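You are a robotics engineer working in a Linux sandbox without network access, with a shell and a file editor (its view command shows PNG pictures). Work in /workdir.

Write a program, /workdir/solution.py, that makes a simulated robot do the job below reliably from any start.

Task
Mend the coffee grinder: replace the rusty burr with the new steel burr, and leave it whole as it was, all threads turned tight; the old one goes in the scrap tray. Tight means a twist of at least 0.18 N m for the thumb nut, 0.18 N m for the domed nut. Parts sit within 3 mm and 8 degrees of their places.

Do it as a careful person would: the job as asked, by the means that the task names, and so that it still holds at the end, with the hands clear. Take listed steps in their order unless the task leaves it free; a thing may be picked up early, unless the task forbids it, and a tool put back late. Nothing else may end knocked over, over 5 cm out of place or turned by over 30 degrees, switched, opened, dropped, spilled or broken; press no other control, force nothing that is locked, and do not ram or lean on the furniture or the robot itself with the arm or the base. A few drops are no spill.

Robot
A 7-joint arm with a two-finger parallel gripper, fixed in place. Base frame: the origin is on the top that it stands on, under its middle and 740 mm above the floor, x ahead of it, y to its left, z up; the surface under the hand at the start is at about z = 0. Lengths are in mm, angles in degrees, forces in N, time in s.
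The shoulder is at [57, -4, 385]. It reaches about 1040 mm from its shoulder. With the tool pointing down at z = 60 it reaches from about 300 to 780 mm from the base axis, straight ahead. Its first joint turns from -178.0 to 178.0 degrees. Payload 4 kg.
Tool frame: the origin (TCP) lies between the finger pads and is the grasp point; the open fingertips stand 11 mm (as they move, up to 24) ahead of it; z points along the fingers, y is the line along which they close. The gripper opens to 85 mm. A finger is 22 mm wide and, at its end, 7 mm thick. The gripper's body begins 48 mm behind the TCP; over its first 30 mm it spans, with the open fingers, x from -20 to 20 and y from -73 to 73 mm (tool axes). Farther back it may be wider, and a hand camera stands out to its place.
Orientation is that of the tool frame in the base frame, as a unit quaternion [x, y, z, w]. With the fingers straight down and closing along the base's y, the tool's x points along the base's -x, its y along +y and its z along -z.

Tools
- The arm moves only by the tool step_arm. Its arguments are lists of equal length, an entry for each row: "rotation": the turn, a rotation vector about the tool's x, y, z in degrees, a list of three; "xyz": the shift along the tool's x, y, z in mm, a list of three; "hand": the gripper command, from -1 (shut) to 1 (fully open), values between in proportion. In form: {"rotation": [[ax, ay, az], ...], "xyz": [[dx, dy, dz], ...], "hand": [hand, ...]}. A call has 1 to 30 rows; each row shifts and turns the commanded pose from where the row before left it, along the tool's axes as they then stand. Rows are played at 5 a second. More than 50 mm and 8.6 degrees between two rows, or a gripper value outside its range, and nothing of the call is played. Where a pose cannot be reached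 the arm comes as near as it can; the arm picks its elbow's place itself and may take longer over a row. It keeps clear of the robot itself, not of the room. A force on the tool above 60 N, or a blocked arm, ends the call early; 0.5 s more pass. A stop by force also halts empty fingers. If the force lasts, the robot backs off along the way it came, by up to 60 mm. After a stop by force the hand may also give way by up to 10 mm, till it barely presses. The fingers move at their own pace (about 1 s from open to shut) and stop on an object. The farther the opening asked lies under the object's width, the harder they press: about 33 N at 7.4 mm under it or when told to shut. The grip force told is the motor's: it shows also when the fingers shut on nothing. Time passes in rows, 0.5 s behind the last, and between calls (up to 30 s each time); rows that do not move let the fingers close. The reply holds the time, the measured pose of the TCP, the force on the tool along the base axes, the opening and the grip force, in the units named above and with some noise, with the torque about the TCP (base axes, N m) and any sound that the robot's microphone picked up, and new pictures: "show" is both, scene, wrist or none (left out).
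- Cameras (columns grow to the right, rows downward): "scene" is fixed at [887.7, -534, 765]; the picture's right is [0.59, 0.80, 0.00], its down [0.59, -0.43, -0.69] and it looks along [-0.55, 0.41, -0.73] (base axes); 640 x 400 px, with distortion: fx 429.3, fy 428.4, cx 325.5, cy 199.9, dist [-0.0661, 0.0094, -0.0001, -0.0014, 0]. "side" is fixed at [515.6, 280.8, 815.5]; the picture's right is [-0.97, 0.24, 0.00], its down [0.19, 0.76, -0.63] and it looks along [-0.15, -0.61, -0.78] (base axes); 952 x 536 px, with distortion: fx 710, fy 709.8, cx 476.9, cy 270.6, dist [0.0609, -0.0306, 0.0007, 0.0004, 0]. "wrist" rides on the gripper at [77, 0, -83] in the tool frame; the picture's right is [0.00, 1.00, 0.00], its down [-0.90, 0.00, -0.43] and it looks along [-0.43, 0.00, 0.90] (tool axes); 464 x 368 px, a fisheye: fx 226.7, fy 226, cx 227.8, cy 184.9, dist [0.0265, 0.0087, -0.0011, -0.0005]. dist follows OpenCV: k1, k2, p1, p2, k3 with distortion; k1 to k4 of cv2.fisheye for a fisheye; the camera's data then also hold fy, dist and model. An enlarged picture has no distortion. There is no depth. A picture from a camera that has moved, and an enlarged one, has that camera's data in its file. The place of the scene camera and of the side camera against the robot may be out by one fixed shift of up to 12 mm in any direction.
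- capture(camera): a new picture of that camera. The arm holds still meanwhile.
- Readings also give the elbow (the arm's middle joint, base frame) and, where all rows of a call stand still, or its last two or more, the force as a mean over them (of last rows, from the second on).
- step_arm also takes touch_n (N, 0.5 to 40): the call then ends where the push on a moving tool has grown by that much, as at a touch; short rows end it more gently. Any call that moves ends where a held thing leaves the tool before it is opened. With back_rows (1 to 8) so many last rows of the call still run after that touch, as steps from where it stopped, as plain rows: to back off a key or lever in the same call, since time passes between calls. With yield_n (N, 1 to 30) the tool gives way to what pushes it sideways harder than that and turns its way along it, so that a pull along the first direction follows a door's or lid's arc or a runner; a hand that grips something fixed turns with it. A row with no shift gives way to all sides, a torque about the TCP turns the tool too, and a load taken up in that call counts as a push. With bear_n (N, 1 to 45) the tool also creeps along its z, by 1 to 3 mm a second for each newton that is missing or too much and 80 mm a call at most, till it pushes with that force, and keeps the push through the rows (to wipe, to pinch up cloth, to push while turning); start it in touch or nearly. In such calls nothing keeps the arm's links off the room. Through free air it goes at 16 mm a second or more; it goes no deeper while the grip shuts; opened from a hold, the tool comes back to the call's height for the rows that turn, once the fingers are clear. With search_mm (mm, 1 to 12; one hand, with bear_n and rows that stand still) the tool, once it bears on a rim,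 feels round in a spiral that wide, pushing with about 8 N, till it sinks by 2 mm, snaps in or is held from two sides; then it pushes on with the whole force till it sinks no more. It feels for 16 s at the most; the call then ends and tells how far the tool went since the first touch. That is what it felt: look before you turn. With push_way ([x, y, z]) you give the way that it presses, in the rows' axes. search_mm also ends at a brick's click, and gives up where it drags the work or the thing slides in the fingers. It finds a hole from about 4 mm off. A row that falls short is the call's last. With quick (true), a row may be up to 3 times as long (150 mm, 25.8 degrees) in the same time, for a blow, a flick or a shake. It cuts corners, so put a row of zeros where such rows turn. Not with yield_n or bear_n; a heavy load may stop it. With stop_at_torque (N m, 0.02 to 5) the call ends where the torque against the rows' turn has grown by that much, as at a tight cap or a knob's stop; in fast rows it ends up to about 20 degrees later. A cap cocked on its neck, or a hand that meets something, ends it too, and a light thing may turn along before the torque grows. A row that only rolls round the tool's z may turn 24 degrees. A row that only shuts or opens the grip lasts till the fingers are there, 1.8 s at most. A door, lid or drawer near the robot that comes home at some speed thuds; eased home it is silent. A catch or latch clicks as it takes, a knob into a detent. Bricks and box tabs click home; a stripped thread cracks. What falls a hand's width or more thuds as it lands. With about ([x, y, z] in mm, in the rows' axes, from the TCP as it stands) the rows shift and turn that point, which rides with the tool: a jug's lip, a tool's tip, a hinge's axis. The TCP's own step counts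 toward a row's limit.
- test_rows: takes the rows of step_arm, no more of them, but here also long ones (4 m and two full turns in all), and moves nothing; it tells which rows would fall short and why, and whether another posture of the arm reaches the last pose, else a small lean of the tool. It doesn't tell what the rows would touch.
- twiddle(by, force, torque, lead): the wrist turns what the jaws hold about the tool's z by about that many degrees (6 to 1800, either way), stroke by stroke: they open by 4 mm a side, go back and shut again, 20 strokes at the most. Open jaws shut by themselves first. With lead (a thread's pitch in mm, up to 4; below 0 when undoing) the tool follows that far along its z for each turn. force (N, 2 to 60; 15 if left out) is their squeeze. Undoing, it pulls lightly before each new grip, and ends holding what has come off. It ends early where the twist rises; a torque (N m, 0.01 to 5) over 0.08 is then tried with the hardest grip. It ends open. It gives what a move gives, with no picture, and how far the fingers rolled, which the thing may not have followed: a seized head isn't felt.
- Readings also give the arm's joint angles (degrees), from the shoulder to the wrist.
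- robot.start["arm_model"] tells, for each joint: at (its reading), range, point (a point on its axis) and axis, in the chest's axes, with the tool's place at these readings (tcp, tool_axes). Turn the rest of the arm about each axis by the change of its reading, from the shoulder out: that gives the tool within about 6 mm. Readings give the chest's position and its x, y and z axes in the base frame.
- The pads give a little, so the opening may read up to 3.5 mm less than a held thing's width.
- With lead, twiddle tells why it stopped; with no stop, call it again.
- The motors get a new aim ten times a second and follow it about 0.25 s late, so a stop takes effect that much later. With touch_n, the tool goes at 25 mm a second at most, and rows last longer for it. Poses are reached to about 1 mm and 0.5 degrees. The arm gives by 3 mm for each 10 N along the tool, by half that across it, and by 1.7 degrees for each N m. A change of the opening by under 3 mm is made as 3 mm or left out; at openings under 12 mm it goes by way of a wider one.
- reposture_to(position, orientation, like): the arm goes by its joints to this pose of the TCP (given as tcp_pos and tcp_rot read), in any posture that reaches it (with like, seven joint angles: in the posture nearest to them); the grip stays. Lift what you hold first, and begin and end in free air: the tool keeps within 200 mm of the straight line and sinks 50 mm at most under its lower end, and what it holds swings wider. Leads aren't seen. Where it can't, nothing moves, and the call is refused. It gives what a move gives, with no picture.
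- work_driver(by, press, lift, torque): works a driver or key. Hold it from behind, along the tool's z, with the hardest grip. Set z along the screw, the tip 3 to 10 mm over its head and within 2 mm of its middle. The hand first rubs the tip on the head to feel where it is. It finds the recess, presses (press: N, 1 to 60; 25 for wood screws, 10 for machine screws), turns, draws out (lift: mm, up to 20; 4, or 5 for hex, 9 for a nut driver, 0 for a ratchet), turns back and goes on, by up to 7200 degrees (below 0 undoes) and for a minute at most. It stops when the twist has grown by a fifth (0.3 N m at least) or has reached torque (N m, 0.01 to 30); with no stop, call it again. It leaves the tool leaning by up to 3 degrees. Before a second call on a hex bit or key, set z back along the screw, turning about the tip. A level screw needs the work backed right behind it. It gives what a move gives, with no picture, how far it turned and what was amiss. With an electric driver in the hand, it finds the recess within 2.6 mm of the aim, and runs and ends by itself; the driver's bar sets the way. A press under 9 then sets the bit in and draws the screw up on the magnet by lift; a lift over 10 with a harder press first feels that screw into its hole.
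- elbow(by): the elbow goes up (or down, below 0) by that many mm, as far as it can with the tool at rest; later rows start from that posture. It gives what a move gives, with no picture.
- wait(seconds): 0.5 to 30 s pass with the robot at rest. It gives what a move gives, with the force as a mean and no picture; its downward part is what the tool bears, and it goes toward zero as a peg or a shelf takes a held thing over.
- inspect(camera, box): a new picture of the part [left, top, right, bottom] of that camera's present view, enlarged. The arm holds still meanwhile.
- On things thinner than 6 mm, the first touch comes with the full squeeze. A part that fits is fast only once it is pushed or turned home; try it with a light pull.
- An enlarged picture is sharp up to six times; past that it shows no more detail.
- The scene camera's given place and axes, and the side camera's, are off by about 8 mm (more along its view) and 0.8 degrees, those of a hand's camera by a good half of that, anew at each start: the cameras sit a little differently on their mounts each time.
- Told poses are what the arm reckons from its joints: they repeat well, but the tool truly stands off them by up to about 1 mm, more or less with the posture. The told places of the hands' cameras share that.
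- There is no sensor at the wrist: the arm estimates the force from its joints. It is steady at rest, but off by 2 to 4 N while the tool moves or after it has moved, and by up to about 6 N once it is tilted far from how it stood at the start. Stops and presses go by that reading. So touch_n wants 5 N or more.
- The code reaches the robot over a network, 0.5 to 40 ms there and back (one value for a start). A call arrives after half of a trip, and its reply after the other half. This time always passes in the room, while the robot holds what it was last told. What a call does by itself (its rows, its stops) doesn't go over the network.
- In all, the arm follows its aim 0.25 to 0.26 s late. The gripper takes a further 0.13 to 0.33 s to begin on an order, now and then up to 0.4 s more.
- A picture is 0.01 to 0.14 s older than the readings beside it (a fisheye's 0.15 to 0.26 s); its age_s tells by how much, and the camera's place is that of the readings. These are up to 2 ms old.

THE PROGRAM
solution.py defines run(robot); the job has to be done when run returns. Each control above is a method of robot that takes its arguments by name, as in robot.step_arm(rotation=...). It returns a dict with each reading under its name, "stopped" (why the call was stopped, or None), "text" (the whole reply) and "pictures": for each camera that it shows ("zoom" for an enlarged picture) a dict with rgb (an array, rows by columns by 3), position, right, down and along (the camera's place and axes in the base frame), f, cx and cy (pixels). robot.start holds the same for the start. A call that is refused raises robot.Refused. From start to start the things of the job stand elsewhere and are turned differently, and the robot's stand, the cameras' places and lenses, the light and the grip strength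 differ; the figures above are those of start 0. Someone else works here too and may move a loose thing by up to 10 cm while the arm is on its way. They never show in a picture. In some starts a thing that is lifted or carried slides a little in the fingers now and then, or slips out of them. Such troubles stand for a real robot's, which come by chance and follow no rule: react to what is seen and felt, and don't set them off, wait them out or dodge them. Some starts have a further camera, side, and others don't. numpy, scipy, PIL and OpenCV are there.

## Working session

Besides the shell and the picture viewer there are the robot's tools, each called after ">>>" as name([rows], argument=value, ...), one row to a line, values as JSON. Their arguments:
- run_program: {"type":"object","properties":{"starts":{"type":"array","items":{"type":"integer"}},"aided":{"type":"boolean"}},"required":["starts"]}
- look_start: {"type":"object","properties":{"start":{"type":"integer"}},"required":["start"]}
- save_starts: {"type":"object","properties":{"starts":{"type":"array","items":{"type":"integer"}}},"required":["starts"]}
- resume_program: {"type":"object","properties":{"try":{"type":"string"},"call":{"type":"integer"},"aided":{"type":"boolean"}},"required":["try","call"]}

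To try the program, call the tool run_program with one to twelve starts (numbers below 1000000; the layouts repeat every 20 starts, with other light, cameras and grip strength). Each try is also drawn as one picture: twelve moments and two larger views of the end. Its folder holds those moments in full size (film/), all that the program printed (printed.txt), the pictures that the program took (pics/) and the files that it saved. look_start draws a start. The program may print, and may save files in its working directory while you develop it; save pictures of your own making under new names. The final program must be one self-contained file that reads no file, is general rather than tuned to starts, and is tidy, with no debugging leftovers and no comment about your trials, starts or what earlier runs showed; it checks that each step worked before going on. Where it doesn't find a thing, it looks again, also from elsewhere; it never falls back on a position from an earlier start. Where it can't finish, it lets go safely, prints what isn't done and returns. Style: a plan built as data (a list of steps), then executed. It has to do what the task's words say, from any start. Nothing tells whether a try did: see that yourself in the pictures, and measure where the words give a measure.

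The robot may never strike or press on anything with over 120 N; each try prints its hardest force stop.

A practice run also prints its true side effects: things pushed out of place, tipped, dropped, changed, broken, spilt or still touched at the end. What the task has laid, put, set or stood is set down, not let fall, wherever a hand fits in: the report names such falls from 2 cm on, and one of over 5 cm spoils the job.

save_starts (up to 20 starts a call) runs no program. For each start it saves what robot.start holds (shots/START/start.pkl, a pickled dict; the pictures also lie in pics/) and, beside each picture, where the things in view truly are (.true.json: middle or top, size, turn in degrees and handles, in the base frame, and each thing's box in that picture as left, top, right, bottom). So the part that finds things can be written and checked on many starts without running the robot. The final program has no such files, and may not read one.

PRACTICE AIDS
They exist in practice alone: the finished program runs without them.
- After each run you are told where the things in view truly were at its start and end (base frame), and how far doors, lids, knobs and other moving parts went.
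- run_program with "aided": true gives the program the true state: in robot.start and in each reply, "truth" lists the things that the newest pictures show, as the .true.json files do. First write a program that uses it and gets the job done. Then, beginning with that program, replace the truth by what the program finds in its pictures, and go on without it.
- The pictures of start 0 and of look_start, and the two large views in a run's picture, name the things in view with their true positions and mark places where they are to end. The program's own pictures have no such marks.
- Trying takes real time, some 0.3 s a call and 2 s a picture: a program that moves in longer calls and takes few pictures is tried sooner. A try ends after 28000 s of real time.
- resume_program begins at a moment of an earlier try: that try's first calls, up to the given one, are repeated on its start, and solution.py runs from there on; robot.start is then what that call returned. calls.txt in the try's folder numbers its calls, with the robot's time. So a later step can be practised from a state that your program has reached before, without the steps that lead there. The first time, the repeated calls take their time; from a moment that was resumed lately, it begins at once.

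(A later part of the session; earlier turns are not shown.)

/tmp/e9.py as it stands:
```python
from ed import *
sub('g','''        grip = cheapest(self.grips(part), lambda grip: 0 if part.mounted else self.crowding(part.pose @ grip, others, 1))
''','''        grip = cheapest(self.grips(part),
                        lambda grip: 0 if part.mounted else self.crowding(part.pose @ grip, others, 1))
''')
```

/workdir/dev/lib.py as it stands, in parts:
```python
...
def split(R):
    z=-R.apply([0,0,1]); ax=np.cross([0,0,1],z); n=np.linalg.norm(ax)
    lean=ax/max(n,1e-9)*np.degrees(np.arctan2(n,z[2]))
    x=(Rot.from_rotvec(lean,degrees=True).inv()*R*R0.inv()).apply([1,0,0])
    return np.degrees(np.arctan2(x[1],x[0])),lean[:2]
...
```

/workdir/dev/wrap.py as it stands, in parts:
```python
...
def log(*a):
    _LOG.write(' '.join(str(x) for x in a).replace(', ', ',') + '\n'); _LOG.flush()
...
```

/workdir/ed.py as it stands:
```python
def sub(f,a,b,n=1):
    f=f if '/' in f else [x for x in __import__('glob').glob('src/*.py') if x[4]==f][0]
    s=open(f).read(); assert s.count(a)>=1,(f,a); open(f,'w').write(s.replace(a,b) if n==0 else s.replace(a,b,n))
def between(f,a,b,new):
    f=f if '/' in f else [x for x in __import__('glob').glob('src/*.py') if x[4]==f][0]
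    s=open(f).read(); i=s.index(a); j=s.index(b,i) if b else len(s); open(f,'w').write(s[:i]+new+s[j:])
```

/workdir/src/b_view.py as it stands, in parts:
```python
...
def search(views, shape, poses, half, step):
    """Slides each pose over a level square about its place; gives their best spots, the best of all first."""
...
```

View /workdir/runs/024_start46/film.png

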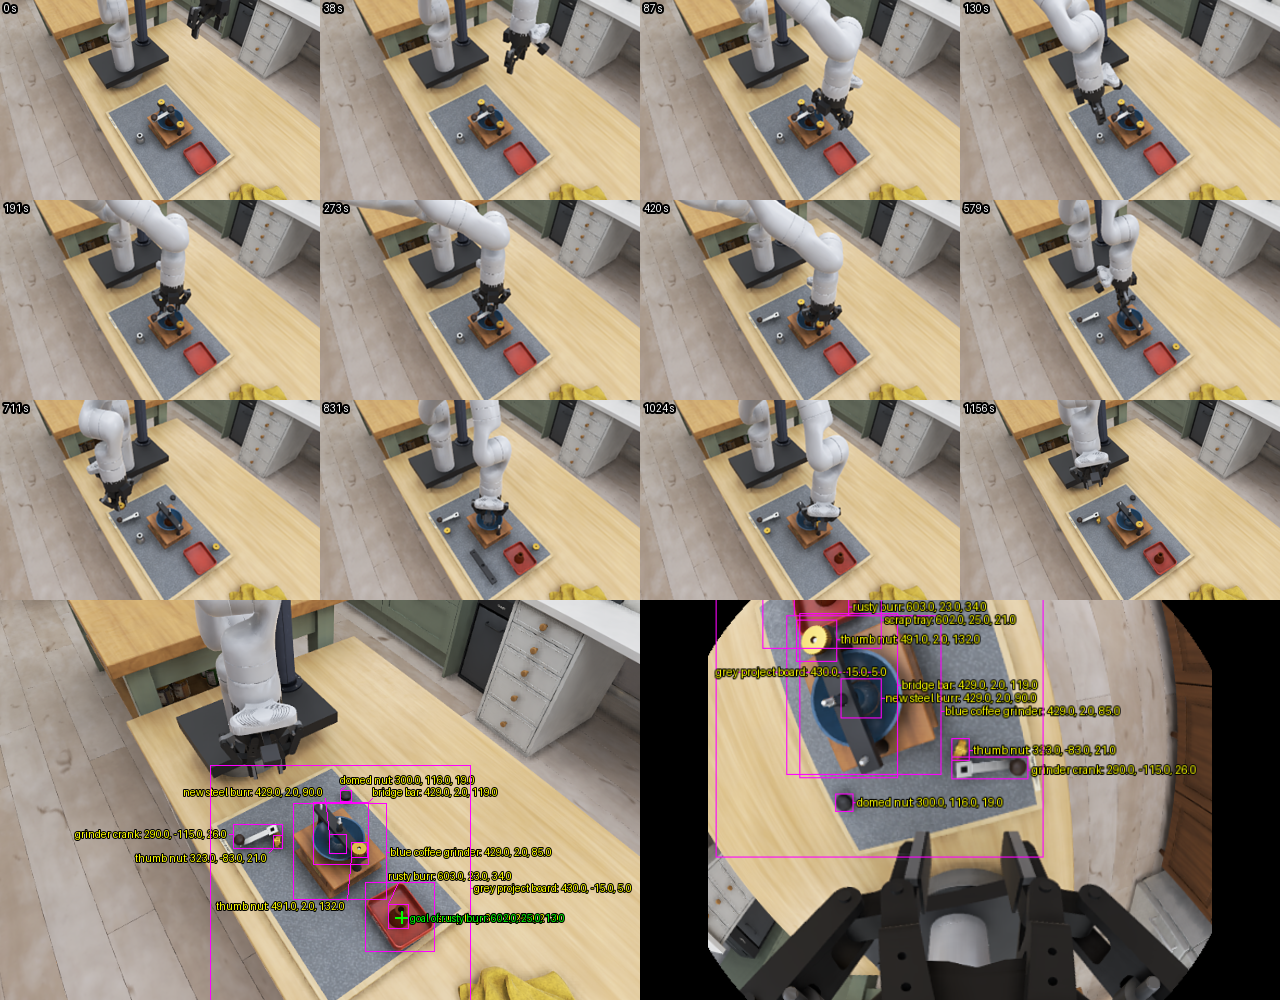

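```bash
cd /workdir && grep -n "==\|Trouble\|slipp" runs/024_start44/log.txt | head -30; grep -n -B4 -A3 "slipped" runs/024_start44/log.txt | cut -c1-230
```

```text
1:== survey call 0
52:== take_off domed nut call 59
154:!! Trouble('the domed nut slipped out of the fingers') check_hold < call < rows < move < go < travel < park < take_off < g
156:== take_off domed nut call 161
171:== take_off crank call 178
197:== take_off first thumb nut call 203
315:== take_off second thumb nut call 320
446:== take_off bridge call 450
477:== scrap rusty burr call 480
508:== put_on new burr call 508
527:!! Trouble('the new burr slipped out of the fingers') check_hold < call < rows < move < go < pick < fetch < put_on < g
530:== put_on new burr call 525
594:== put_on bridge call 588
635:== put_on first thumb nut call 625
680:!! Trouble('the first thumb nut slipped out of the fingers') check_hold < call < rows < move < go < pick < fetch < put_on < g
683:== put_on first thumb nut call 670
709:!! Trouble("the hand can't get at the first thumb nut") choose_grip < pick < fetch < put_on < g
711:== put_on first thumb nut call 699
712:!! Trouble("the hand can't get at the first thumb nut") choose_grip < pick < fetch < put_on < g
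714:== put_on first thumb nut call 700
715:!! Trouble("the hand can't get at the first thumb nut") choose_grip < pick < fetch < put_on < g
717:== put_on first thumb nut call 701
718:!! Trouble("the hand can't get at the first thumb nut") choose_grip < pick < fetch < put_on < g
720:== put_on first thumb nut call 702
721:!! Trouble("the hand can't get at the first thumb nut") choose_grip < pick < fetch < put_on < g
150-157 t=256.5 grip<close_on<lift_off n=2  p=[655.1,24.3,181.8] h=-147.7 l=[-0.2,0.2] F=[-0.2,1.2,0.1] T=0.0 o=26.0 q=58.6,-118.7 
151-158 t=258.0 lift_off<take_off<g n=5 {'touch_n': 12} p=[655.4,24.3,200.8] h=-147.7 l=[-0.2,0.2] F=[0.6,0.0,-0.6] T=-0.02 o=26.0 q=59.2,-119.5 
152-159 t=258.7 go<rise<park n=1  p=[655.7,24.9,217.2] h=-147.7 l=[-0.2,0.2] F=[0.6,0.7,-1.0] T=-0.08 o=26.0 q=59.6,-120.2 
153-160 t=261.5 go<travel<park n=7  p=[577.4,-39.8,217.2] h=-147.7 l=[0.0,-0.0] F=[0.0,-0.4,-0.7] T=0.02 o=0.0 q=61.8,-105.9 ['heard: thud','stopped in row 5: the held thing left the tool; the commanded pose is now the measured on
154:!! Trouble('the domed nut slipped out of the fingers') check_hold < call < rows < move < go < travel < park < take_off < g
155-161 t=263.1 grip<recover<attempt n=2  p=[577.4,-40.0,217.2] h=-147.7 l=[-0.1,0.1] F=[0.1,-0.3,-0.7] T=0.02 o=38.0 q=61.8,-106.0 
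156-== take_off domed nut call 161
157-162 t=267.4 go<travel<look_down_on n=19  p=[655.7,24.3,213.7] h=2.5 l=[-0.0,0.1] F=[0.2,-0.6,-1.0] T=-0.03 o=38.0 q=26.5,14.6 
--
523-   fit#115 see<pick<fetch burr v=3 q=0.81 x=[-0.0,-0.01,0.0,0.2,-0.01,-0.35,-0.32] at=[538.45,-187.77,8.28] yaw=0.2 tilt=0.0 
524-521 t=778.4 go<settle<pick n=1  p=[538.6,-188.0,58.7] h=-14.9 l=[0.1,-0.0] F=[0.6,0.5,0.7] T=0.19 o=38.0 q=-9.4,-4.3 
525-522 t=779.9 grip<close_on<pick n=2  p=[538.6,-188.3,57.8] h=-14.9 l=[0.1,-0.0] F=[0.8,0.3,0.3] T=0.17 o=21.6 q=-9.3,-4.3 
526-523 t=781.1 go<pick<fetch n=2  p=[537.9,-187.6,103.4] h=-14.9 l=[0.1,-0.0] F=[0.6,1.7,0.0] T=0.09 o=0.0 q=-10.4,-3.5 ['stopped in row 2: the held thing left the tool; the commanded pose is now the measured one']
527:!! Trouble('the new burr slipped out of the fingers') check_hold < call < rows < move < go < pick < fetch < put_on < g
528-524 t=782.9 grip<recover<attempt n=2  p=[537.9,-187.6,103.4] h=-14.9 l=[0.1,-0.0] F=[0.6,1.7,0.0] T=0.08 o=38.0 q=-10.4,-3.5 
529-525 t=784.4 go<rise<recover n=5  p=[537.2,-187.7,205.0] h=-14.9 l=[0.1,-0.1] F=[0.4,-0.3,-0.9] T=0.09 o=38.0 q=-12.3,-1.4 
530-== put_on new burr call 525
--
676-665 t=946.5 go<settle<pick n=1  p=[713.5,-134.2,34.7] h=-14.8 l=[-0.3,0.0] F=[0.5,-0.3,0.5] T=0.17 o=37.5 q=-10.5,-9.3 
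677-666 t=947.2 go<settle<pick n=1  p=[712.6,-134.1,34.7] h=-14.8 l=[0.1,-0.2] F=[0.4,-0.4,0.0] T=0.17 o=37.5 q=-10.8,-8.9 
678-667 t=948.7 grip<close_on<pick n=2  p=[712.6,-134.2,34.6] h=-14.8 l=[0.1,0.2] F=[1.1,-0.3,0.3] T=0.15 o=24.8 q=-10.9,-8.7 
679-668 t=950.0 go<pick<fetch n=2  p=[712.1,-134.2,79.8] h=-14.8 l=[0.3,0.2] F=[2.2,1.2,-0.8] T=0.09 o=0.0 q=-11.1,-8.5 ['stopped in row 2: the held thing left the tool; the commanded pose is now the measured one']
680:!! Trouble('the first thumb nut slipped out of the fingers') check_hold < call < rows < move < go < pick < fetch < put_on < g
681-669 t=951.7 grip<recover<attempt n=2  p=[712.1,-134.2,79.8] h=-14.8 l=[0.1,0.2] F=[2.1,1.2,-0.8] T=0.09 o=38.0 q=-11.1,-8.5 ['heard: thud,thud']
682-670 t=953.2 go<rise<recover n=5  p=[712.6,-133.5,205.2] h=-14.8 l=[0.3,0.2] F=[-0.2,-0.1,0.0] T=-0.01 o=38.0 q=-11.4,-7.5 
683-== put_on first thumb nut call 670
```

View /workdir/runs/024_start44/film.png

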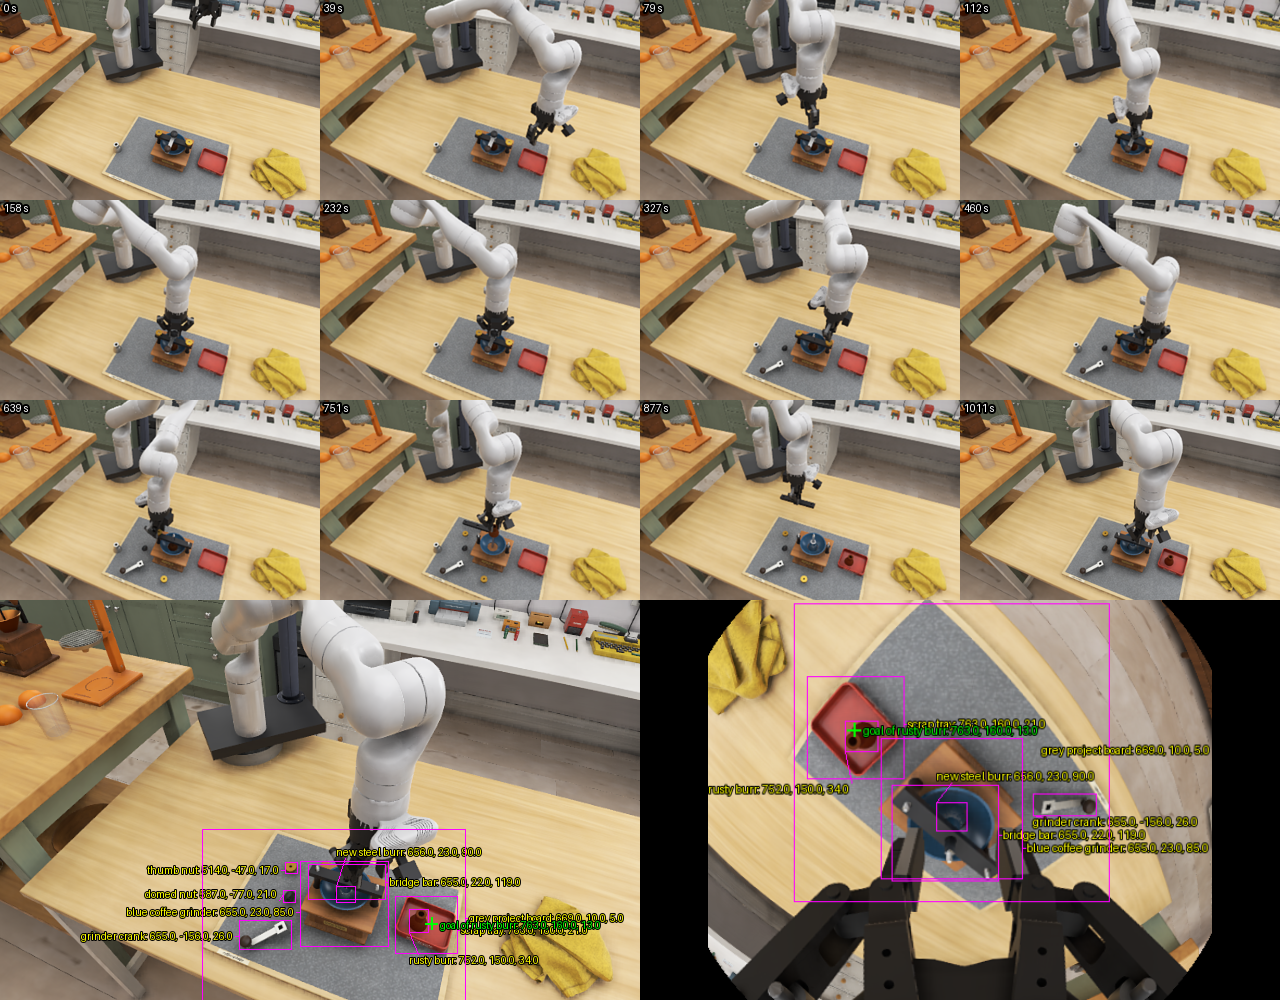

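```bash
cd /workdir && cat > slips2.py <<'E'
import glob,re,numpy as np
for f in sorted(glob.glob('runs/0*/log.txt')):
    run=f.split('/')[1]
    if run[:3] in('019','021','022','023'): continue
    L=open(f).read().split('\n')
    for i,l in enumerate(L):
        if 'slipped' in l and l.startswith('!!'):
            part=re.search(r"the (.*) slipped",l).group(1)
            where=' '.join(l.split('<')[3:]).replace('  ',' ')
            j=i-1
            while 'p=[' not in L[j]: j-=1
            p=np.array(eval(re.search(r'p=(\[[^\]]*\])',L[j]).group(1)))
            row=re.search(r'row (\d+)',L[j]); n=re.search(r' n=(\d+)',L[j])
            # time since grip
            k=j
            while k>0 and 'grip<close_on' not in L[k]: k-=1
            t=lambda s: float(re.search(r't=([0-9.]+)',s).group(1))
            dt=t(L[j])-t(L[k]) if k>0 else -1
            nxt=[x for x in L[i+1:i+60] if 'exam' in x or 'make_out' in x and 'at=' in x or 'see_mounted<recover' in x]
            print(run,part,'|',where[:40],'| z',p[2],'row',row and row.group(1),'/',n and n.group(1),'dt %.1f'%dt,p[:2],'|',(nxt[-1] if nxt else '')[:150])
E
python3 slips2.py; cat dev/full.py | head -80
```

```text
011_start5 second thumb nut |  shoot  felt_test  park  take_off  g | z 207.9 row None / None dt 87.8 [595.7 296.4] | 
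012_start16 bridge |  move  go  rise  travel  slide_on  put_o | z 140.8 row 4 / 7 dt 2.3 [ 534.5 -251.7] | 
012_start16 first thumb nut |  move  go  travel  slide_on  put_on  g | z 207.6 row 4 / 4 dt 4.3 [485.  -95.4] | 
012_start5 bridge |  move  go  pick  put_on  g | z 53.9 row 3 / 3 dt 1.3 [554.7 338.5] |    fit#191 examine<scan<find bridge v=1 q=0.28 x=[0.67,1.18,1.13,-1.17,0.53,-0.96] at=[373.42,453.43,10.75] yaw=149.0 tilt=1.3 
016_start21 bridge |  move  lift_off  take_off  g | z 177.6 row 12 / 15 dt 2.6 [682.5 -53.5] |    fit#185 examine<scan<find bridge v=1 q=0.31 x=[-0.26,0.36,-0.04,1.18,-4.99,2.66] at=[675.42,-142.24,9.34] yaw=50.6 tilt=5.1 
016_start24 rusty burr |  move  lift_off  scrap  g | z 219.0 row 26 / 26 dt 5.7 [655.   23.1] |    fit#149 see_mounted<recover_fallen<scrap rusty_burr v=1 q=0.98 x=[0.05,0.17,-0.21] at=[655.46,23.01,69.13] yaw=45.0 tilt=0.0 
016_start26 first thumb nut |  move  go  rise  park  take_off  g | z 208.3 row 2 / 2 dt 2.9 [491.2   2.2] |    fit#170 see_mounted<recover_fallen<take_off thumb_nut v=1 q=0.71 x=[-0.03,-0.04,-0.89] at=[491.43,3.38,130.97] yaw=-0.3 tilt=0.0 
016_start27 new burr |  move  go  pick  put_on  g | z 80.0 row 3 / 3 dt 1.2 [565.1 -64.3] |    fit#144 examine<scan<find burr v=1 q=0.61 x=[2.29,2.94,9.27,5.91,-6.37] at=[552.35,-70.16,11.7] yaw=-1.3 tilt=16.6 
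016_start28 first thumb nut |  move  go  pick  put_on  g | z 55.9 row 3 / 3 dt 1.4 [ 481.2 -313.4] |    fit#208 examine<scan<find thumb_nut v=1 q=0.93 x=[0.02,-2.17,5.34,-18.08,3.31] at=[479.84,-311.63,8.25] yaw=0.9 tilt=7.6 
016_start29 bridge |  move  go  rise  travel  slide_on  put_o | z 134.5 row 4 / 7 dt 2.4 [484.8  19.5] |    fit#144 examine<scan<find bridge v=1 q=0.89 x=[-1.61,-0.28,1.14,-7.8,-1.18,1.25] at=[487.82,14.12,10.26] yaw=43.3 tilt=7.9 
016_start29 second thumb nut |  move  go  pick  put_on  g | z 54.8 row 3 / 3 dt 1.3 [507.8 -92.8] |    fit#227 examine<scan<find thumb_nut v=1 q=0.10 x=[0.08,0.21,-0.21] at=[389.04,-24.83,3.41] yaw=0.0 tilt=25.0 
016_start29 second thumb nut |  move  go  travel  slide_on  put_on  g | z 208.3 row 3 / 3 dt 4.4 [612.2 -25.1] |    fit#261 examine<scan<find thumb_nut v=1 q=0.08 x=[0.4,-0.44,0.72] at=[639.57,-235.16,9.36] yaw=-0.0 tilt=0.0 
018_start34 rusty burr |  move  go  travel  scrap  g | z 230.5 row 4 / 8 dt 7.6 [629.7  71.9] |    fit#178 examine<scan<find rusty_burr v=1 q=0.15 x=[-1.67,1.26,0.97,-0.0] at=[436.53,-5.89,10.36] yaw=-0.0 tilt=0.0 
020_start40 domed nut |  park  take_off  g | z 217.1 row 1 / None dt 8.6 [ 330.1 -123.6] |    exam domed nut [340.0,-184.0] 3 0.63 ([340.0,-183.0,16.0],0)
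024_start44 domed nut |  move  go  travel  park  take_off  g | z 217.2 row 5 / 7 dt 5.0 [577.4 -39.8] |    exam domed nut [586.0,-78.0] 3 0.73 ([586.0,-77.0,23.0],49)
024_start44 new burr |  move  go  pick  fetch  put_on  g | z 103.4 row 2 / 2 dt 1.2 [ 537.9 -187.6] |    exam new burr [539.0,-187.0] 3 0.82 ([539.0,-187.0,31.0],0)
024_start44 first thumb nut |  move  go  pick  fetch  put_on  g | z 79.8 row 2 / 2 dt 1.3 [ 712.1 -134.2] |    exam first thumb nut [735.0,15.0] 3 0.58 ([737.0,15.0,24.0],99)
024_start46 first thumb nut |  move  set_down  park  take_off  g | z 47.3 row 6 / 23 dt 13.0 [590.4 114.3] |    exam first thumb nut [602.0,111.0] 3 0.76 ([602.0,110.0,15.0],0)
024_start46 second thumb nut |  move  go  travel  slide_on  put_on  g | z 207.7 row 6 / 7 dt 4.7 [366.9 -21.9] |    exam second thumb nut [324.0,-82.0] 3 0.82 ([324.0,-81.0,20.0],90)
024_start47 rusty burr |  move  lift_off  scrap  g | z 155.7 row 11 / 26 dt 2.9 [652.7  24.8] |    fit#107 see_mounted<recover_fallen<scrap rusty_burr v=1 q=0.98 x=[-0.32,0.18,-0.76] at=[652.51,24.85,68.32] yaw=45.0 tilt=0.0 
024_start47 crank |  move  go  pick  fetch  put_on  g | z 80.9 row 2 / 2 dt 1.1 [478. -42.] |    exam crank [660.0,-119.0] 1 0.61 ([624.0,-126.0,20.0],90)
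024_start47 crank |  move  go  travel  slide_on  put_on  g | z 210.4 row 6 / 8 dt 4.2 [6.038e+02 1.000e-01] |    fit#231 see_mounted<recover_fallen<put_on crank v=1 q=0.12 x=[-0.28,-0.29,1.16,0.3] at=[653.81,24.5,126.15] yaw=-44.9 tilt=0.0 
024_start47 crank |  move  go  pick  fetch  put_on  g | z 79.7 row 2 / 2 dt 1.1 [ 669.9 -162.4] |    exam crank [765.0,136.0] 1 0.5 ([750.0,137.0,27.0],162)
024_start55 second thumb nut |  move  go  travel  park  take_off  g | z 207.3 row 1 / 7 dt 3.9 [610.7 -26.9] |    fit#95 see_mounted<recover_fallen<take_off thumb_nut v=1 q=0.75 x=[-0.03,-0.26,-0.84] at=[610.8,-20.16,131.76] yaw=45.5 tilt=0.0 
_run = run
_Job0 = Job.__init__
def _init(self, robot):
    _Job0(self, robot); _JOB[0] = self
Job.__init__ = _init
_STATES = {}
def _logged(f):
    def g(job, *a):
        log('==', f.__name__, *[p.name for p in a], 'call', _N[0]); _STATES[_N[0]] = state(job)
        try: return f(job, *a)
        except Exception as e:
            log('!!', repr(e), ' < '.join(f'{x.name}' for x in traceback.extract_tb(e.__traceback__)[::-1])); raise
    g.__name__ = f.__name__
    return g
PLAN[:] = [(_logged(s[0]), *s[1:]) for s in PLAN]
def run(robot):
    try: _run(Spy(robot))
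    except Exception:
        log(traceback.format_exc()); print(traceback.format_exc()[-600:])
    job = _JOB[0]; _STATES[_N[0]] = state(job)
    print(_N, job.arm.reading['time_s']); pickle.dump(_STATES, open('states.pkl', 'wb')); dump()
_fit1 = fit
def fit(scene, spread, reach, rounds=7):
    return (_fit0 if sys._getframe(2).f_code.co_name == 'examine' else _fit1)(scene, spread, reach, rounds)
_exam0 = Sight.examine
def _exam(s, thing, spot, views):
    pose, share = _exam0(s, thing, spot, views)
    log('   exam', thing.name, _r(spot[:2], 0), len(views), round(share, 2), pose is not None and (_r(middle(thing.points(pose)), 0), round(tilt_of(pose))))
    return pose, share
Sight.examine = _exam
```

```bash
cd /workdir && cat res.py; cat dev/e9.py; cat build.py; ls dev; sed -n 660,675p runs/024_start44/calls.txt | cut -c1-200; sed -n 1,200p dev/_log.py 2>/dev/null | head -90
```

```text
# res.py run start statecall call devfiles...
import sys,pickle,json,subprocess
run,s,k,c=sys.argv[1:5]
S=pickle.load(open(f'runs/{run}_start{s}/states.pkl','rb'))
L=json.load(open(f'runs/{run}_start{s}/pics/000_wrist.json'))
open('dev/_state.py','w').write(f'_STATE={S[int(k)]!r}\n_LENS={L!r}\n_CALL={c}\n')
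subprocess.run(['python3','build.py','_state',*sys.argv[5:]],check=True)
def run(robot):
    job = resume(robot); p = job.things['crank']
    job.arm.hand = 38 / 42.5 - 1
    try:
        print(job.arm.reading['joint angles']); job.arm.tidy_posture(); print(job.arm.reading['joint angles'], job.arm.reading['tcp_pos'])
        job.make_out(p, np.array([511., 4, 0])); job.fetch(p); job.park(p); print(tilt_of(p.pose))
    except Exception: print(traceback.format_exc()[-500:])
    dump()
import sys,glob,pickle,numpy as np
src=''.join(open(f).read() for f in sorted(glob.glob('/workdir/src/*.py'))).rstrip()+'\n'
if len(sys.argv)>1:
    src+='\n\n'+open('/workdir/dev/wrap.py').read()
    for f in sys.argv[1:]: src+='\n'+open(f'/workdir/dev/{f}.py').read()
open('/workdir/solution.py','w').write(src)
compile(src,'solution.py','exec')
_state.py
drop.py
e1.py
e2.py
e3.py
e4.py
e5.py
e5a.py
e6.py
e7.py
e8.py
e9.py
full.py
lib.py
redrop.py
wrap.py
660 943.4 s wait
661 943.4 s inspect
662 944.3 s step_arm
663 945.0 s step_arm
664 945.8 s step_arm
665 946.5 s step_arm
666 947.2 s step_arm
667 948.7 s step_arm
668 950.0 s step_arm
669 951.7 s step_arm
670 953.2 s step_arm
671 954.8 s step_arm
672 955.8 s wait
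673 955.8 s inspect
674 955.9 s inspect
675 957.7 s step_arm
```

```bash
cd /workdir && cat dev/wrap.py; cat dev/redrop.py
```

```text
# ---- development logging (not in the final program)
import pickle, sys, time as _time, traceback
_LOG = open('log.txt', 'w'); _N = [0, 0]; _JOB = [None]
def log(*a):
    _LOG.write(' '.join(str(x) for x in a).replace(', ', ',') + '\n'); _LOG.flush()
def _r(v, n=2): return np.round(np.asarray(v, float), n).tolist()
def _where():
    f = sys._getframe(2); names = []
    while f:
        n = f.f_code.co_name
        if n not in ('call', 'rows', '_rows', 'fit', 'move', 'run', '<module>', '_fit', 'refine', '<listcomp>', '<genexpr>', 'inner', 'execute') and f.f_globals is globals(): names.append(n)
        f = f.f_back
    return '<'.join(names[:3])
_KNOWN = ("joints allow a turn about the tool's z of", 'mean force', 'time_s', 'tcp_pos', 'tcp_rot', 'contact_force', 'torque', 'opening', 'gripper_force', 'joint angles', 'elbow', 'chest position', 'chest axes')
class Spy:
    def __init__(s, robot, start=None):
        s._robot = robot; s.start = start or robot.start; s.Refused = robot.Refused; s.truth = s.start.get('truth')
    def __getattr__(s, name):
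        def inner(**kw):
            r = getattr(s._robot, name)(**kw); _N[0] += 1
            if r.get('truth'): s.truth = r['truth']
            if name not in ('inspect', 'capture') and 'tcp_pos' in r:
                T = frame(r['tcp_pos'], Rot.from_quat(r['tcp_rot']).as_rotvec(degrees=True))
                extra = [l[:200] for l in r['text'].split('\n') if l.split(':')[0] not in _KNOWN]
                opts = {k: v for k, v in kw.items() if k not in ('rotation', 'xyz', 'hand')}
                q = r['joint angles']
                log(_N[0], f"t={r['time_s']}", _where(), name if name != 'step_arm' else f"n={len(kw['xyz'])}", opts or '', f"p={r['tcp_pos']} h={head_of(T):.1f} l={_r(lean_of(T)[:2],1)} F={r['contact_force']} T={r['torque'][2]} o={r['opening']} q={q[2]},{q[6]}", extra or '')
            return r
        return inner
_fit0 = fit
def _fit(scene, spread, reach, rounds=7):
    x, share = _fit0(scene, spread, reach, rounds)
    items = scene(x); v = items[-1][0]; _N[1] += 1
    name = items[-1][1].__name__.replace('_shape', '')
    P = items[-1][2]; extra = ''
    j = _JOB[0]
    if j is not None and 'see_held' in _where(): extra = f"hold={_r((inv(j.arm.pose) @ P)[:3, 3])}"
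    log(f"   fit#{_N[1]}", _where(), name, f"v={len(items)} q={share:.2f} x={_r([a for a, b in zip(x, spread) if b > 0.002])} at={_r(P[:3, 3])} yaw={bearing(P[:3,0]):.1f} tilt={tilt_of(P):.1f}", extra)
    im = cv2.resize(v.rgb[..., ::-1].astype(np.uint8), None, fx=1.5, fy=1.5, interpolation=cv2.INTER_CUBIC)
    for vv, shape, pose in items:
        if vv is v:
            o = Outline(shape, v, pose)
            if len(o.points):
                st, pl = o.edges(3)
                for p, g in zip(o.pixels, np.max(st * (np.abs(pl) < 1.3), axis=1) > 0.12):
                    q = ((p + 0.5) * 1.5 - 0.5) * 16
                    cv2.circle(im, (int(q[0]), int(q[1])), 22, (0, 255, 0) if g else (0, 0, 255), -1, cv2.LINE_AA, 4)
    cv2.putText(im, f"{_N[1]} {name} {share:.2f}", (5, 28), 0, 0.9, (255, 0, 255), 2)
    _FITS[_N[1]] = cv2.imencode('.jpg', im, [cv2.IMWRITE_JPEG_QUALITY, 80])[1]
    return x, share
_FITS = {}
fit = _fit
def dump(): pickle.dump(_FITS, open('fits.pkl', 'wb'))
def state(job):
    return dict(ground=None if job.sight.ground is None else job.sight.ground[0, 0].tolist(), bare=None if job.sight.bare is None else np.packbits(job.sight.bare).tobytes(), mount=job.sight.mount.tolist(), on_tool=job.sight.on_tool.tolist(), hand=job.arm.hand, things={n: {k: (v.tolist() if isinstance(v, np.ndarray) else v) for k, v in vars(t).items() if k in ('pose', 'lost', 'seat', 'mounted', 'raised', 'place', 'hold')} for n, t in job.things.items()})

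def resume(robot):
    lens = dict(_LENS, rgb=np.zeros((368, 464, 3)))
    spy = Spy(robot, dict(robot.start, arm_model={'point': [[60., 0, 0]]}, pictures={'wrist': lens})); _N[0] = _CALL
    job = Job(spy); _JOB[0] = job
    job.sight.mount = np.array(_STATE['mount']); job.sight.on_tool = np.array(_STATE['on_tool']); job.arm.hand = _STATE['hand']
    if _STATE.get('ground'):
        job.sight.ground = level_grid(np.array(_STATE['ground']) + [400, 400, 0], 400, 4)
        job.sight.bare = np.unpackbits(np.frombuffer(_STATE['bare'], np.uint8))[:201 * 201].reshape(201, 201).astype(bool)
    for n, t in _STATE['things'].items():
        for k, v in t.items(): setattr(job.things[n], k, np.array(v) if isinstance(v, list) else v)
    return job
def true(job, *names):
    job.arm.robot.capture(camera='wrist')
    return [(t['name'][:9], t.get('centre'), t.get('yaw')) for t in job.arm.robot.truth if any(n in t['name'] for n in names)]
_NAMES = {'domed nut': 'domed nut', 'crank': 'grinder crank', 'first thumb nut': 'thumb nut', 'second thumb nut': 'thumb nut', 'bridge': 'bridge bar', 'rusty burr': 'rusty burr', 'new burr': 'new steel burr'}
_DATA = []; _INJ = [None]
ATTEMPTS = 3
def _truth(job):
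    out = {}
    for cam in ('wrist', 'scene', 'side'):
        try: r = job.arm.robot.capture(camera=cam)
        except Exception: continue
        for t in r['truth']:
            if 'centre' in t: out[(t['name'], tuple(t['centre']))] = t
    return list(out.values())
def _mine(job, part, all_=None):
    c = [t for t in (all_ or _truth(job)) if t['name'] == _NAMES[part.name]]
    if 'thumb' in part.name:
        other = [p for p in job.sight.parts if 'thumb' in p.name and p is not part][0]
        job.sight.follow(); o = getattr(other, 'true', None) if other.lost else middle(other.points())
        if o is not None: c = [t for t in c if np.linalg.norm(np.array(t['centre']) - o) > 9]
    return c[0] if c else None
def _pack(v):
    return dict(jpg=cv2.imencode('.png', v.rgb[..., ::-1].astype(np.uint8))[1], told=v.told, pose=v.pose, focal=v.focal, centre=v.centre, model=v.model, dist=v.dist)
_rows0 = Arm.rows
def _rows(arm, steps, **o):
    job = _JOB[0]
    if _INJ[0] is None or job.held is None or apart(reduce(np.matmul, steps, arm.aim), arm.aim) < 40:
        return _rows0(arm, steps, **o)
    rng, _INJ[0] = _INJ[0], None
    k = int(rng.integers(3, 7)); steps = ([np.eye(4)] * 3 + list(steps))[:k + 9]; log('DROP row', k - 3)
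    arm.aim = reduce(np.matmul, steps, arm.aim)
    arm.call('step_arm', rotation=[turn_of(s).tolist() for s in steps], xyz=[s[:3, 3].tolist() for s in steps], hand=[-1.0 if i < k else -0.25 for i in range(len(steps))])
    _rows0(arm, [np.eye(4)] * 4)
Arm.rows = _rows
def _record(job, part, kind):
    arm = job.arm; t = _mine(job, part); g = job.grinder.pose
    rec = dict(part=part.name, kind=kind, truth=t, views=[], grinder=g.copy(), state=state(job)); _DATA.append(rec)
    if t is None: return 'unseen'
    c = np.array(t['centre']); part.true = c
    if c[2] > 40:
        job.recover()
        for twist in (-100, 100, 0):
            job.look_down_on(g[:3, 3], 0, twist, 0)
            job.sight.see_grinder()
            for pts in (None, apply(g, box_points(upright_box(55, 70, 130)))):
                rec['views'].append(dict(_pack(job.sight.shoot(pts)), tool=arm.pose, opening=arm.opening))
        rec['all'] = _truth(job); rec['grinder'] = job.grinder.pose.copy()
    return f"{np.round(apply(inv(g), c)).astype(int).tolist()} T{t['tilt']}".replace(' ', '')
def _cycle(job, part, kind, carry, rng):
    log('== drop', part.name, kind, 'call', _N[0]); _STATES[_N[0]] = state(job)
    _INJ[0] = rng
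    for _ in range(2):
        try: carry(); break
        except Trouble as e:
            log('!!', e)
            if part.lost: break
            job.recover()
    _INJ[0] = None
    if not part.lost: print(part.name[:6], kind, 'no drop'); return
    job.arm.call('wait', seconds=1.5)
    where = _record(job, part, kind); t0 = job.arm.reading['time_s']
    log('== fetch', part.name, kind, where, 'call', _N[0]); _STATES[_N[0]] = state(job)
    out = []
    for attempt in range(3):
        try:
            job.recover(); job.recover_fallen(part)
            out.append(f'see{tilt_of(part.pose):.0f}')
            if part.mounted: job.lift_off(part)
            job.fetch(part); job.park(part)
            t = _mine(job, part)
            out.append(f"OK T{t and t['tilt']}"); break
        except Trouble as e:
            log('!!', repr(e), ' < '.join(f'{x.name}' for x in traceback.extract_tb(e.__traceback__)[::-1]))
            out.append(str(e).replace('the ', '').replace(part.name, '')[:22].strip())
            if 'nowhere' in str(e) or 'get at' in str(e): break
    print(_N[0], part.name[:6], kind, where, '|'.join(out), f"{job.arm.reading['time_s'] - t0:.0f}s")
    if 'OK' not in out[-1]:
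        job.give_up(); part.dead = True; t = _mine(job, part)
        if t:
            c = np.array(t['centre']); part.true = c
            if c[2] > 60: job.blocked = True
            if part.lost: job.things[f'junk{len(_DATA)}'] = Thing('junk', None, [upright_box(min(np.array(t['size']).max() / 2, 40), 0, t['foot_top_z'][1])], pose=frame(c * LEVEL))
_pick0 = Handler.pick
def _pick(job, part):
    _pick0(job, part)
    if not part.is_straight(part.hold): log('HELD', _mine(job, part), 'est', _r(middle(part.points(job.arm.pose @ part.hold)), 0), round(tilt_of(job.arm.pose @ part.hold)))
Handler.pick = _pick
_make0 = Handler.make_out
def _make(job, thing, spot):
    ok = _make0(job, thing, spot)
    if thing.name in _NAMES: log('MADE', ok, ok and (_r(middle(thing.points()), 0), round(tilt_of(thing.pose))), 'true', _mine(job, thing))
    return ok
Handler.make_out = _make
_STATES = {}
_fit1 = fit
def fit(scene, spread, reach, rounds=7):
    return (_fit0 if sys._getframe(2).f_code.co_name == 'examine' else _fit1)(scene, spread, reach, rounds)
def run(robot):
    job = Job(Spy(robot)); _JOB[0] = job; job.blocked = False
    rng = np.random.default_rng(int(abs(robot.start['pictures']['wrist']['f']) * 1000) % 100000)
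    try:
        job.attempt(Job.survey)
        for name in ('domed nut', 'crank', 'first thumb nut', 'second thumb nut', 'bridge', 'rusty burr'):
            part = job.things[name]
            _cycle(job, part, 'off', lambda: (job.scrap if 'rusty' in name else job.take_off)(part), rng)
            if job.blocked and not part.thread or part.mounted: break
        for name in ('new burr', 'bridge', 'first thumb nut', 'crank', 'domed nut'):
            part = job.things[name]
            if part.lost or part.mounted or hasattr(part, 'dead'): continue
            _cycle(job, part, 'on', lambda: (job.fetch(part), job.slide_on(part)), rng)
    except Exception:
        log(traceback.format_exc()); print(traceback.format_exc()[-600:])
    pickle.dump(_DATA, open('drops.pkl', 'wb')); pickle.dump(_STATES, open('states.pkl', 'wb')); dump()
```

```bash
cd /workdir && cat > exp1.py <<'E'
HANDV = __HAND__
def run(robot):
    def rows(n, dz=0, **o):
        return robot.step_arm(rotation=[[0,0,0]]*n, xyz=[[0,0,dz]]*n, hand=[HANDV]*n, **o)
    def tell(r):
        print(r.get('time_s'), r.get('opening'), r.get('gripper_force'), r.get('stopped'), [(t['centre'], t.get('tilt')) for t in r.get('truth', []) if t['name'] == 'thumb nut' and t['centre'][0] > 600])
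    tell(rows(2, show='scene'))
    tell(rows(2, -22.5, show='scene'))
    for i in range(4):
        tell(rows(1, show='scene'))
E
sed 's/__HAND__/-1.0/' exp1.py > solution.py
```

```text
(no output)
```

>>> resume_program(try="024_start44", call=666, aided=true)

```text
start 44: the program ran to its end; ended at 953 s after 6 calls; force stops 0; side effects: none; picture: runs/025_start44/film.png
truly, at the start (base frame, mm): new steel burr middle [538.0, -187.0, 30.0], turned -167.0 degrees; bridge bar middle [654.0, 25.0, 119.0], turned 45.0 degrees; grinder crank middle [680.0, -1.0, 150.0], turned 45.0 degrees; thumb nut middle [610.0, -19.0, 132.0], turned 45.0 degrees; thumb nut middle [698.0, 69.0, 132.0], turned 45.0 degrees; domed nut middle [654.0, 25.0, 160.0], turned 45.0 degrees; rusty burr middle [654.0, 25.0, 90.0], turned 45.0 degrees; mend scrap top [762.0, 161.0, 13.0], turned 41.0 degrees
truly, at the end (base frame, mm): new steel burr middle [656.0, 23.0, 90.0], turned -141.0 degrees; bridge bar middle [655.0, 22.0, 119.0], turned 46.0 degrees; grinder crank middle [655.0, -156.0, 26.0], turned 0.0 degrees; thumb nut middle [514.0, -47.0, 17.0], turned -76.0 degrees; thumb nut middle [758.0, -133.0, 17.0], turned -177.0 degrees; domed nut middle [587.0, -77.0, 21.0], turned -26.0 degrees; rusty burr middle [752.0, 150.0, 34.0], turned 60.0 degrees; mend scrap top [763.0, 160.0, 13.0], turned 41.0 degrees; grey project board middle [669.0, 10.0, 5.0], turned 45.0 degrees; blue coffee grinder middle [655.0, 23.0, 85.0], turned 45.0 degrees; scrap tray middle [763.0, 160.0, 21.0], turned 41.0 degrees
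948.7 24.8 36.7 None [([713.0, -134.0, 17.0], 0)]
950.0 0.0 15.7 stopped in row 2: the held thing left the tool; the commanded pose is now the measured one [([758.0, -133.0, 17.0], 180)]
950.7 0.0 29.8 None [([758.0, -133.0, 17.0], 180)]
951.5 0.0 29.6 None [([758.0, -133.0, 17.0], 180)]
952.2 0.0 30.2 None [([758.0, -133.0, 17.0], 180)]
952.9 0.0 29.9 None [([758.0, -133.0, 17.0], 180)]
```

```bash
cd /workdir && sed 's/__HAND__/23.5\/42.5-1/' exp1.py > solution.py
```

```text
(no output)
```

>>> resume_program(try="024_start44", call=666, aided=true)

```text
start 44: the program ran to its end; ended at 953 s after 6 calls; force stops 0; side effects: mend nut1 is still touched; picture: runs/026_start44/film.png
truly, at the start (base frame, mm): new steel burr middle [538.0, -187.0, 30.0], turned -167.0 degrees; bridge bar middle [654.0, 25.0, 119.0], turned 45.0 degrees; grinder crank middle [680.0, -1.0, 150.0], turned 45.0 degrees; thumb nut middle [610.0, -19.0, 132.0], turned 45.0 degrees; thumb nut middle [698.0, 69.0, 132.0], turned 45.0 degrees; domed nut middle [654.0, 25.0, 160.0], turned 45.0 degrees; rusty burr middle [654.0, 25.0, 90.0], turned 45.0 degrees; mend scrap top [762.0, 161.0, 13.0], turned 41.0 degrees
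truly, at the end (base frame, mm): new steel burr middle [656.0, 23.0, 90.0], turned -141.0 degrees; bridge bar middle [655.0, 22.0, 119.0], turned 46.0 degrees; grinder crank middle [655.0, -156.0, 26.0], turned 0.0 degrees; thumb nut middle [514.0, -47.0, 17.0], turned -76.0 degrees; thumb nut middle [713.0, -134.0, 62.0], turned -13.0 degrees; domed nut middle [587.0, -77.0, 21.0], turned -26.0 degrees; rusty burr middle [752.0, 150.0, 34.0], turned 60.0 degrees; mend scrap top [763.0, 160.0, 13.0], turned 41.0 degrees; grey project board middle [669.0, 10.0, 5.0], turned 45.0 degrees; blue coffee grinder middle [655.0, 23.0, 85.0], turned 45.0 degrees; scrap tray middle [763.0, 160.0, 21.0], turned 41.0 degrees
948.9 24.8 17.6 None [([713.0, -134.0, 17.0], 0)]
949.9 24.8 16.9 None [([712.0, -134.0, 62.0], 0)]
950.6 24.8 17.3 None [([713.0, -134.0, 62.0], 0)]
951.4 24.8 17.7 None [([713.0, -134.0, 62.0], 0)]
952.1 24.8 17.5 None [([713.0, -134.0, 62.0], 0)]
952.8 24.8 17.9 None [([713.0, -134.0, 62.0], 0)]
```

```bash
cd /workdir && for f in runs/019_*/printed.txt runs/021_*/printed.txt; do echo "$(dirname $f | cut -c6-)"; grep -v "^\[" $f | cut -c1-130; done | head -120
```

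```text
019_start10
183 domed  off [-28,47,-730]T0 arm fell short of a po|arm fell short of a po|arm fell short of a po 25s
Trouble: the arm fell short of a pose.
Trouble: the arm fell short of a pose.
Trouble: the arm fell short of a pose.
ows([inv(a) @ b for a, b in zip(poses, poses[1:])], **options)
           ~~~~~~~~~^^^^^^^^^^^^^^^^^^^^^^^^^^^^^^^^^^^^^^^^^^^^^^^^^^^^^^^^^^^
  File "solution.py", line 1711, in _rows
    return _rows0(arm, steps, **o)
  File "solution.py", line 614, in rows
    stopped = self.call("step_arm", rotation=[turn_of(step).tolist() for step in batch],
                        xyz=[step[:3, 3].tolist() for step in batch], hand=[self.hand] * len(batch), **options)
  File "solution.py", line 606, in call
    raise Trouble("the arm fell short of a pose")
<run_path>.Trouble: the arm fell short of a pose

019_start11
Trouble: the new burr is nowhere to be seen.
Trouble: the new burr is nowhere to be seen.
Trouble: the new burr is nowhere to be seen.
rap if 'rusty' in name else job.take_off)(part), rng)
                                     ~~~~~~~~~~~~~~~~~~~~~~~~~~~~~~~~~~~~~~~~~~~~~~~~^^^^^^
  File "solution.py", line 1410, in take_off
    self.park(part)
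    ~~~~~~~~~^^^^^^
  File "solution.py", line 1225, in park
    pose = self.free_place(part)
  File "solution.py", line 1197, in free_place
    now, room, options = part.pose @ inv(hold), gap_to(self.sight.ground + 12 * UP, others), []
                                                       ~~~~~~~~~~~~~~~~~~^~~~~~~~~
TypeError: unsupported operand type(s) for +: 'NoneType' and 'float'

019_start12
256 domed  off [16,-21,88]T113 is nowhere to be seen 70s
392 crank off [3,-140,23]T162 see162|robot refused a move:|see90|robot refused a move:|see90|robot refused a move: 275s
Trouble: the crank slipped out of the fingers.
 ~~~~~~~~~~~~~^^^^^^
    _assert_stacked_square(a)
    ~~~~~~~~~~~~~~~~~~~~~~^^^
    raise LinAlgError('%d-dimensional array given. Array must be '
            'at least two-dimensional' % a.ndim)
numpy.linalg.LinAlgError: 0-dimensional array given. Array must be at least two-dimensional

019_start13
358 domed  off [75,210,10]T180 see180|OK T0 186s
602 crank off [3,-86,53]T77 is nowhere to be seen 774s
747 first  off [106,17,17]T180 see180|hand can't get at 26s
910 second off [-73,-46,77]T180 see180|hand can't get at 29s
983 bridge off [111,-56,15]T0 see0|hand can't get at 72s
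new bu on no drop
1153 domed  on [84,129,19]T180 see180|slipped out of finger|see6|OK T0 162s
021_start1
237 domed  off [-35,58,79]T0 is nowhere to be seen 53s
435 crank off [27,-107,21]T90 see90|there is no free place|see64|there is no free place|see64|there is no free place 526s
Trouble: there is no free place for the crank.
Trouble: there is no free place for the crank.
Trouble: there is no free place for the crank.
557 new bu on [-166,80,30]T0 see0|fingers met something|see0|fingers met something|see0|fingers met something 30s
021_start11
249 domed  off [-55,80,19]T0 see0|fingers met something|see0|fingers met something|see0|OK T0 100s
1190 crank off [-316,-181,-728]T90 see90|could not be taken|see90|hand can't get at 3636s
1390 first  off [182,-156,17]T0 see0|OK T0 111s
1602 second off [-155,-35,18]T0 see0|slipped out of finger|see0|OK T0 122s
1681 bridge off [-77,90,15]T180 see0|OK T180 63s
1766 rusty  off [81,45,29]T87 is nowhere to be seen 60s
1923 new bu on [-264,45,21]T0 see0|slipped out of finger|see0|OK T0 109s
2014 bridge on [-75,89,15]T0 see0|fingers met something|see0|OK T0 86s
2150 first  on [181,-80,17]T180 see180|OK T0 132s
2437 domed  on [-150,31,19]T180 see180|slipped out of finger|see180|OK T0 322s
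021_start2
255 domed  off [158,261,10]T0 see0|slipped out of finger|see0|OK T0 106s
416 crank off [-77,-126,20]T90 see90|arm fell short of a po|arm fell short of a po|arm fell short of a po 533s
ows([inv(a) @ b for a, b in zip(poses, poses[1:])], **options)
           ~~~~~~~~~^^^^^^^^^^^^^^^^^^^^^^^^^^^^^^^^^^^^^^^^^^^^^^^^^^^^^^^^^^^
  File "solution.py", line 1718, in _rows
    return _rows0(arm, steps, **o)
  File "solution.py", line 614, in rows
    stopped = self.call("step_arm", rotation=[turn_of(step).tolist() for step in batch],
                        xyz=[step[:3, 3].tolist() for step in batch], hand=[self.hand] * len(batch), **options)
  File "solution.py", line 606, in call
    raise Trouble("the arm fell short of a pose")
<run_path>.Trouble: the arm fell short of a pose

021_start3
218 domed  off [-85,81,19]T0 see5|OK T0 67s
416 crank off [-9,-174,17]T75 see76|OK T16 595s
585 first  off [99,-59,18]T0 see0|OK T0 61s
804 second off [-148,-74,17]T180 see180|OK T90 127s
879 bridge off [-98,85,16]T180 see0|OK T180 57s
954 rusty  off [152,10,29]T102 see102|fingers met something|see102|fingers met something|see102|fingers met something 62s
1074 new bu on [-124,-45,30]T0 see0|OK T0 65s
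1150 bridge on [-76,112,15]T180 see0|fingers met something|see0|fingers met something|see0|fingers met something 62s
1363 first  on [-193,-106,21]T90 see180|OK T90 193s
1441 crank on [-77,-96,26]T16 see16|OK T16 80s
1485 domed  on [-79,-14,21]T17 see30|hand can't get at 23s
021_start4
271 domed  off [-153,-54,19]T180 see180|fingers met something|see90|fingers met something|see90|fingers met something 146s
569 crank off [-63,-162,20]T89 see90|OK T16 830s
772 first  off [65,-58,77]T180 see90|hand can't get at 86s
940 second off [-168,23,17]T0 see0|OK T0 56s
1017 bridge off [-90,109,15]T0 see0|OK T0 61s
1071 new bu on [-168,-61,30]T0 see0|OK T0 33s
1148 bridge on [-81,99,15]T0 see0|fingers met something|see0|fingers met something|see0|fingers met something 67s
1347 crank on [-93,-99,21]T90 see90|fingers met something|see16|fingers met something|see16|OK T16 308s
021_start5
348 domed  off [65,101,19]T180 see180|OK T46 233s
449 crank off [-80,-171,17]T75 see81|fingers met something|see76|fingers met something|see75|slipped out of finger 210s
674 first  off [9,-48,105]T0 see90|hand can't get at 102s
845 second off [-129,-89,18]T0 see0|OK T0 60s
bridge off no drop
new bu on no drop
domed  on no drop
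```

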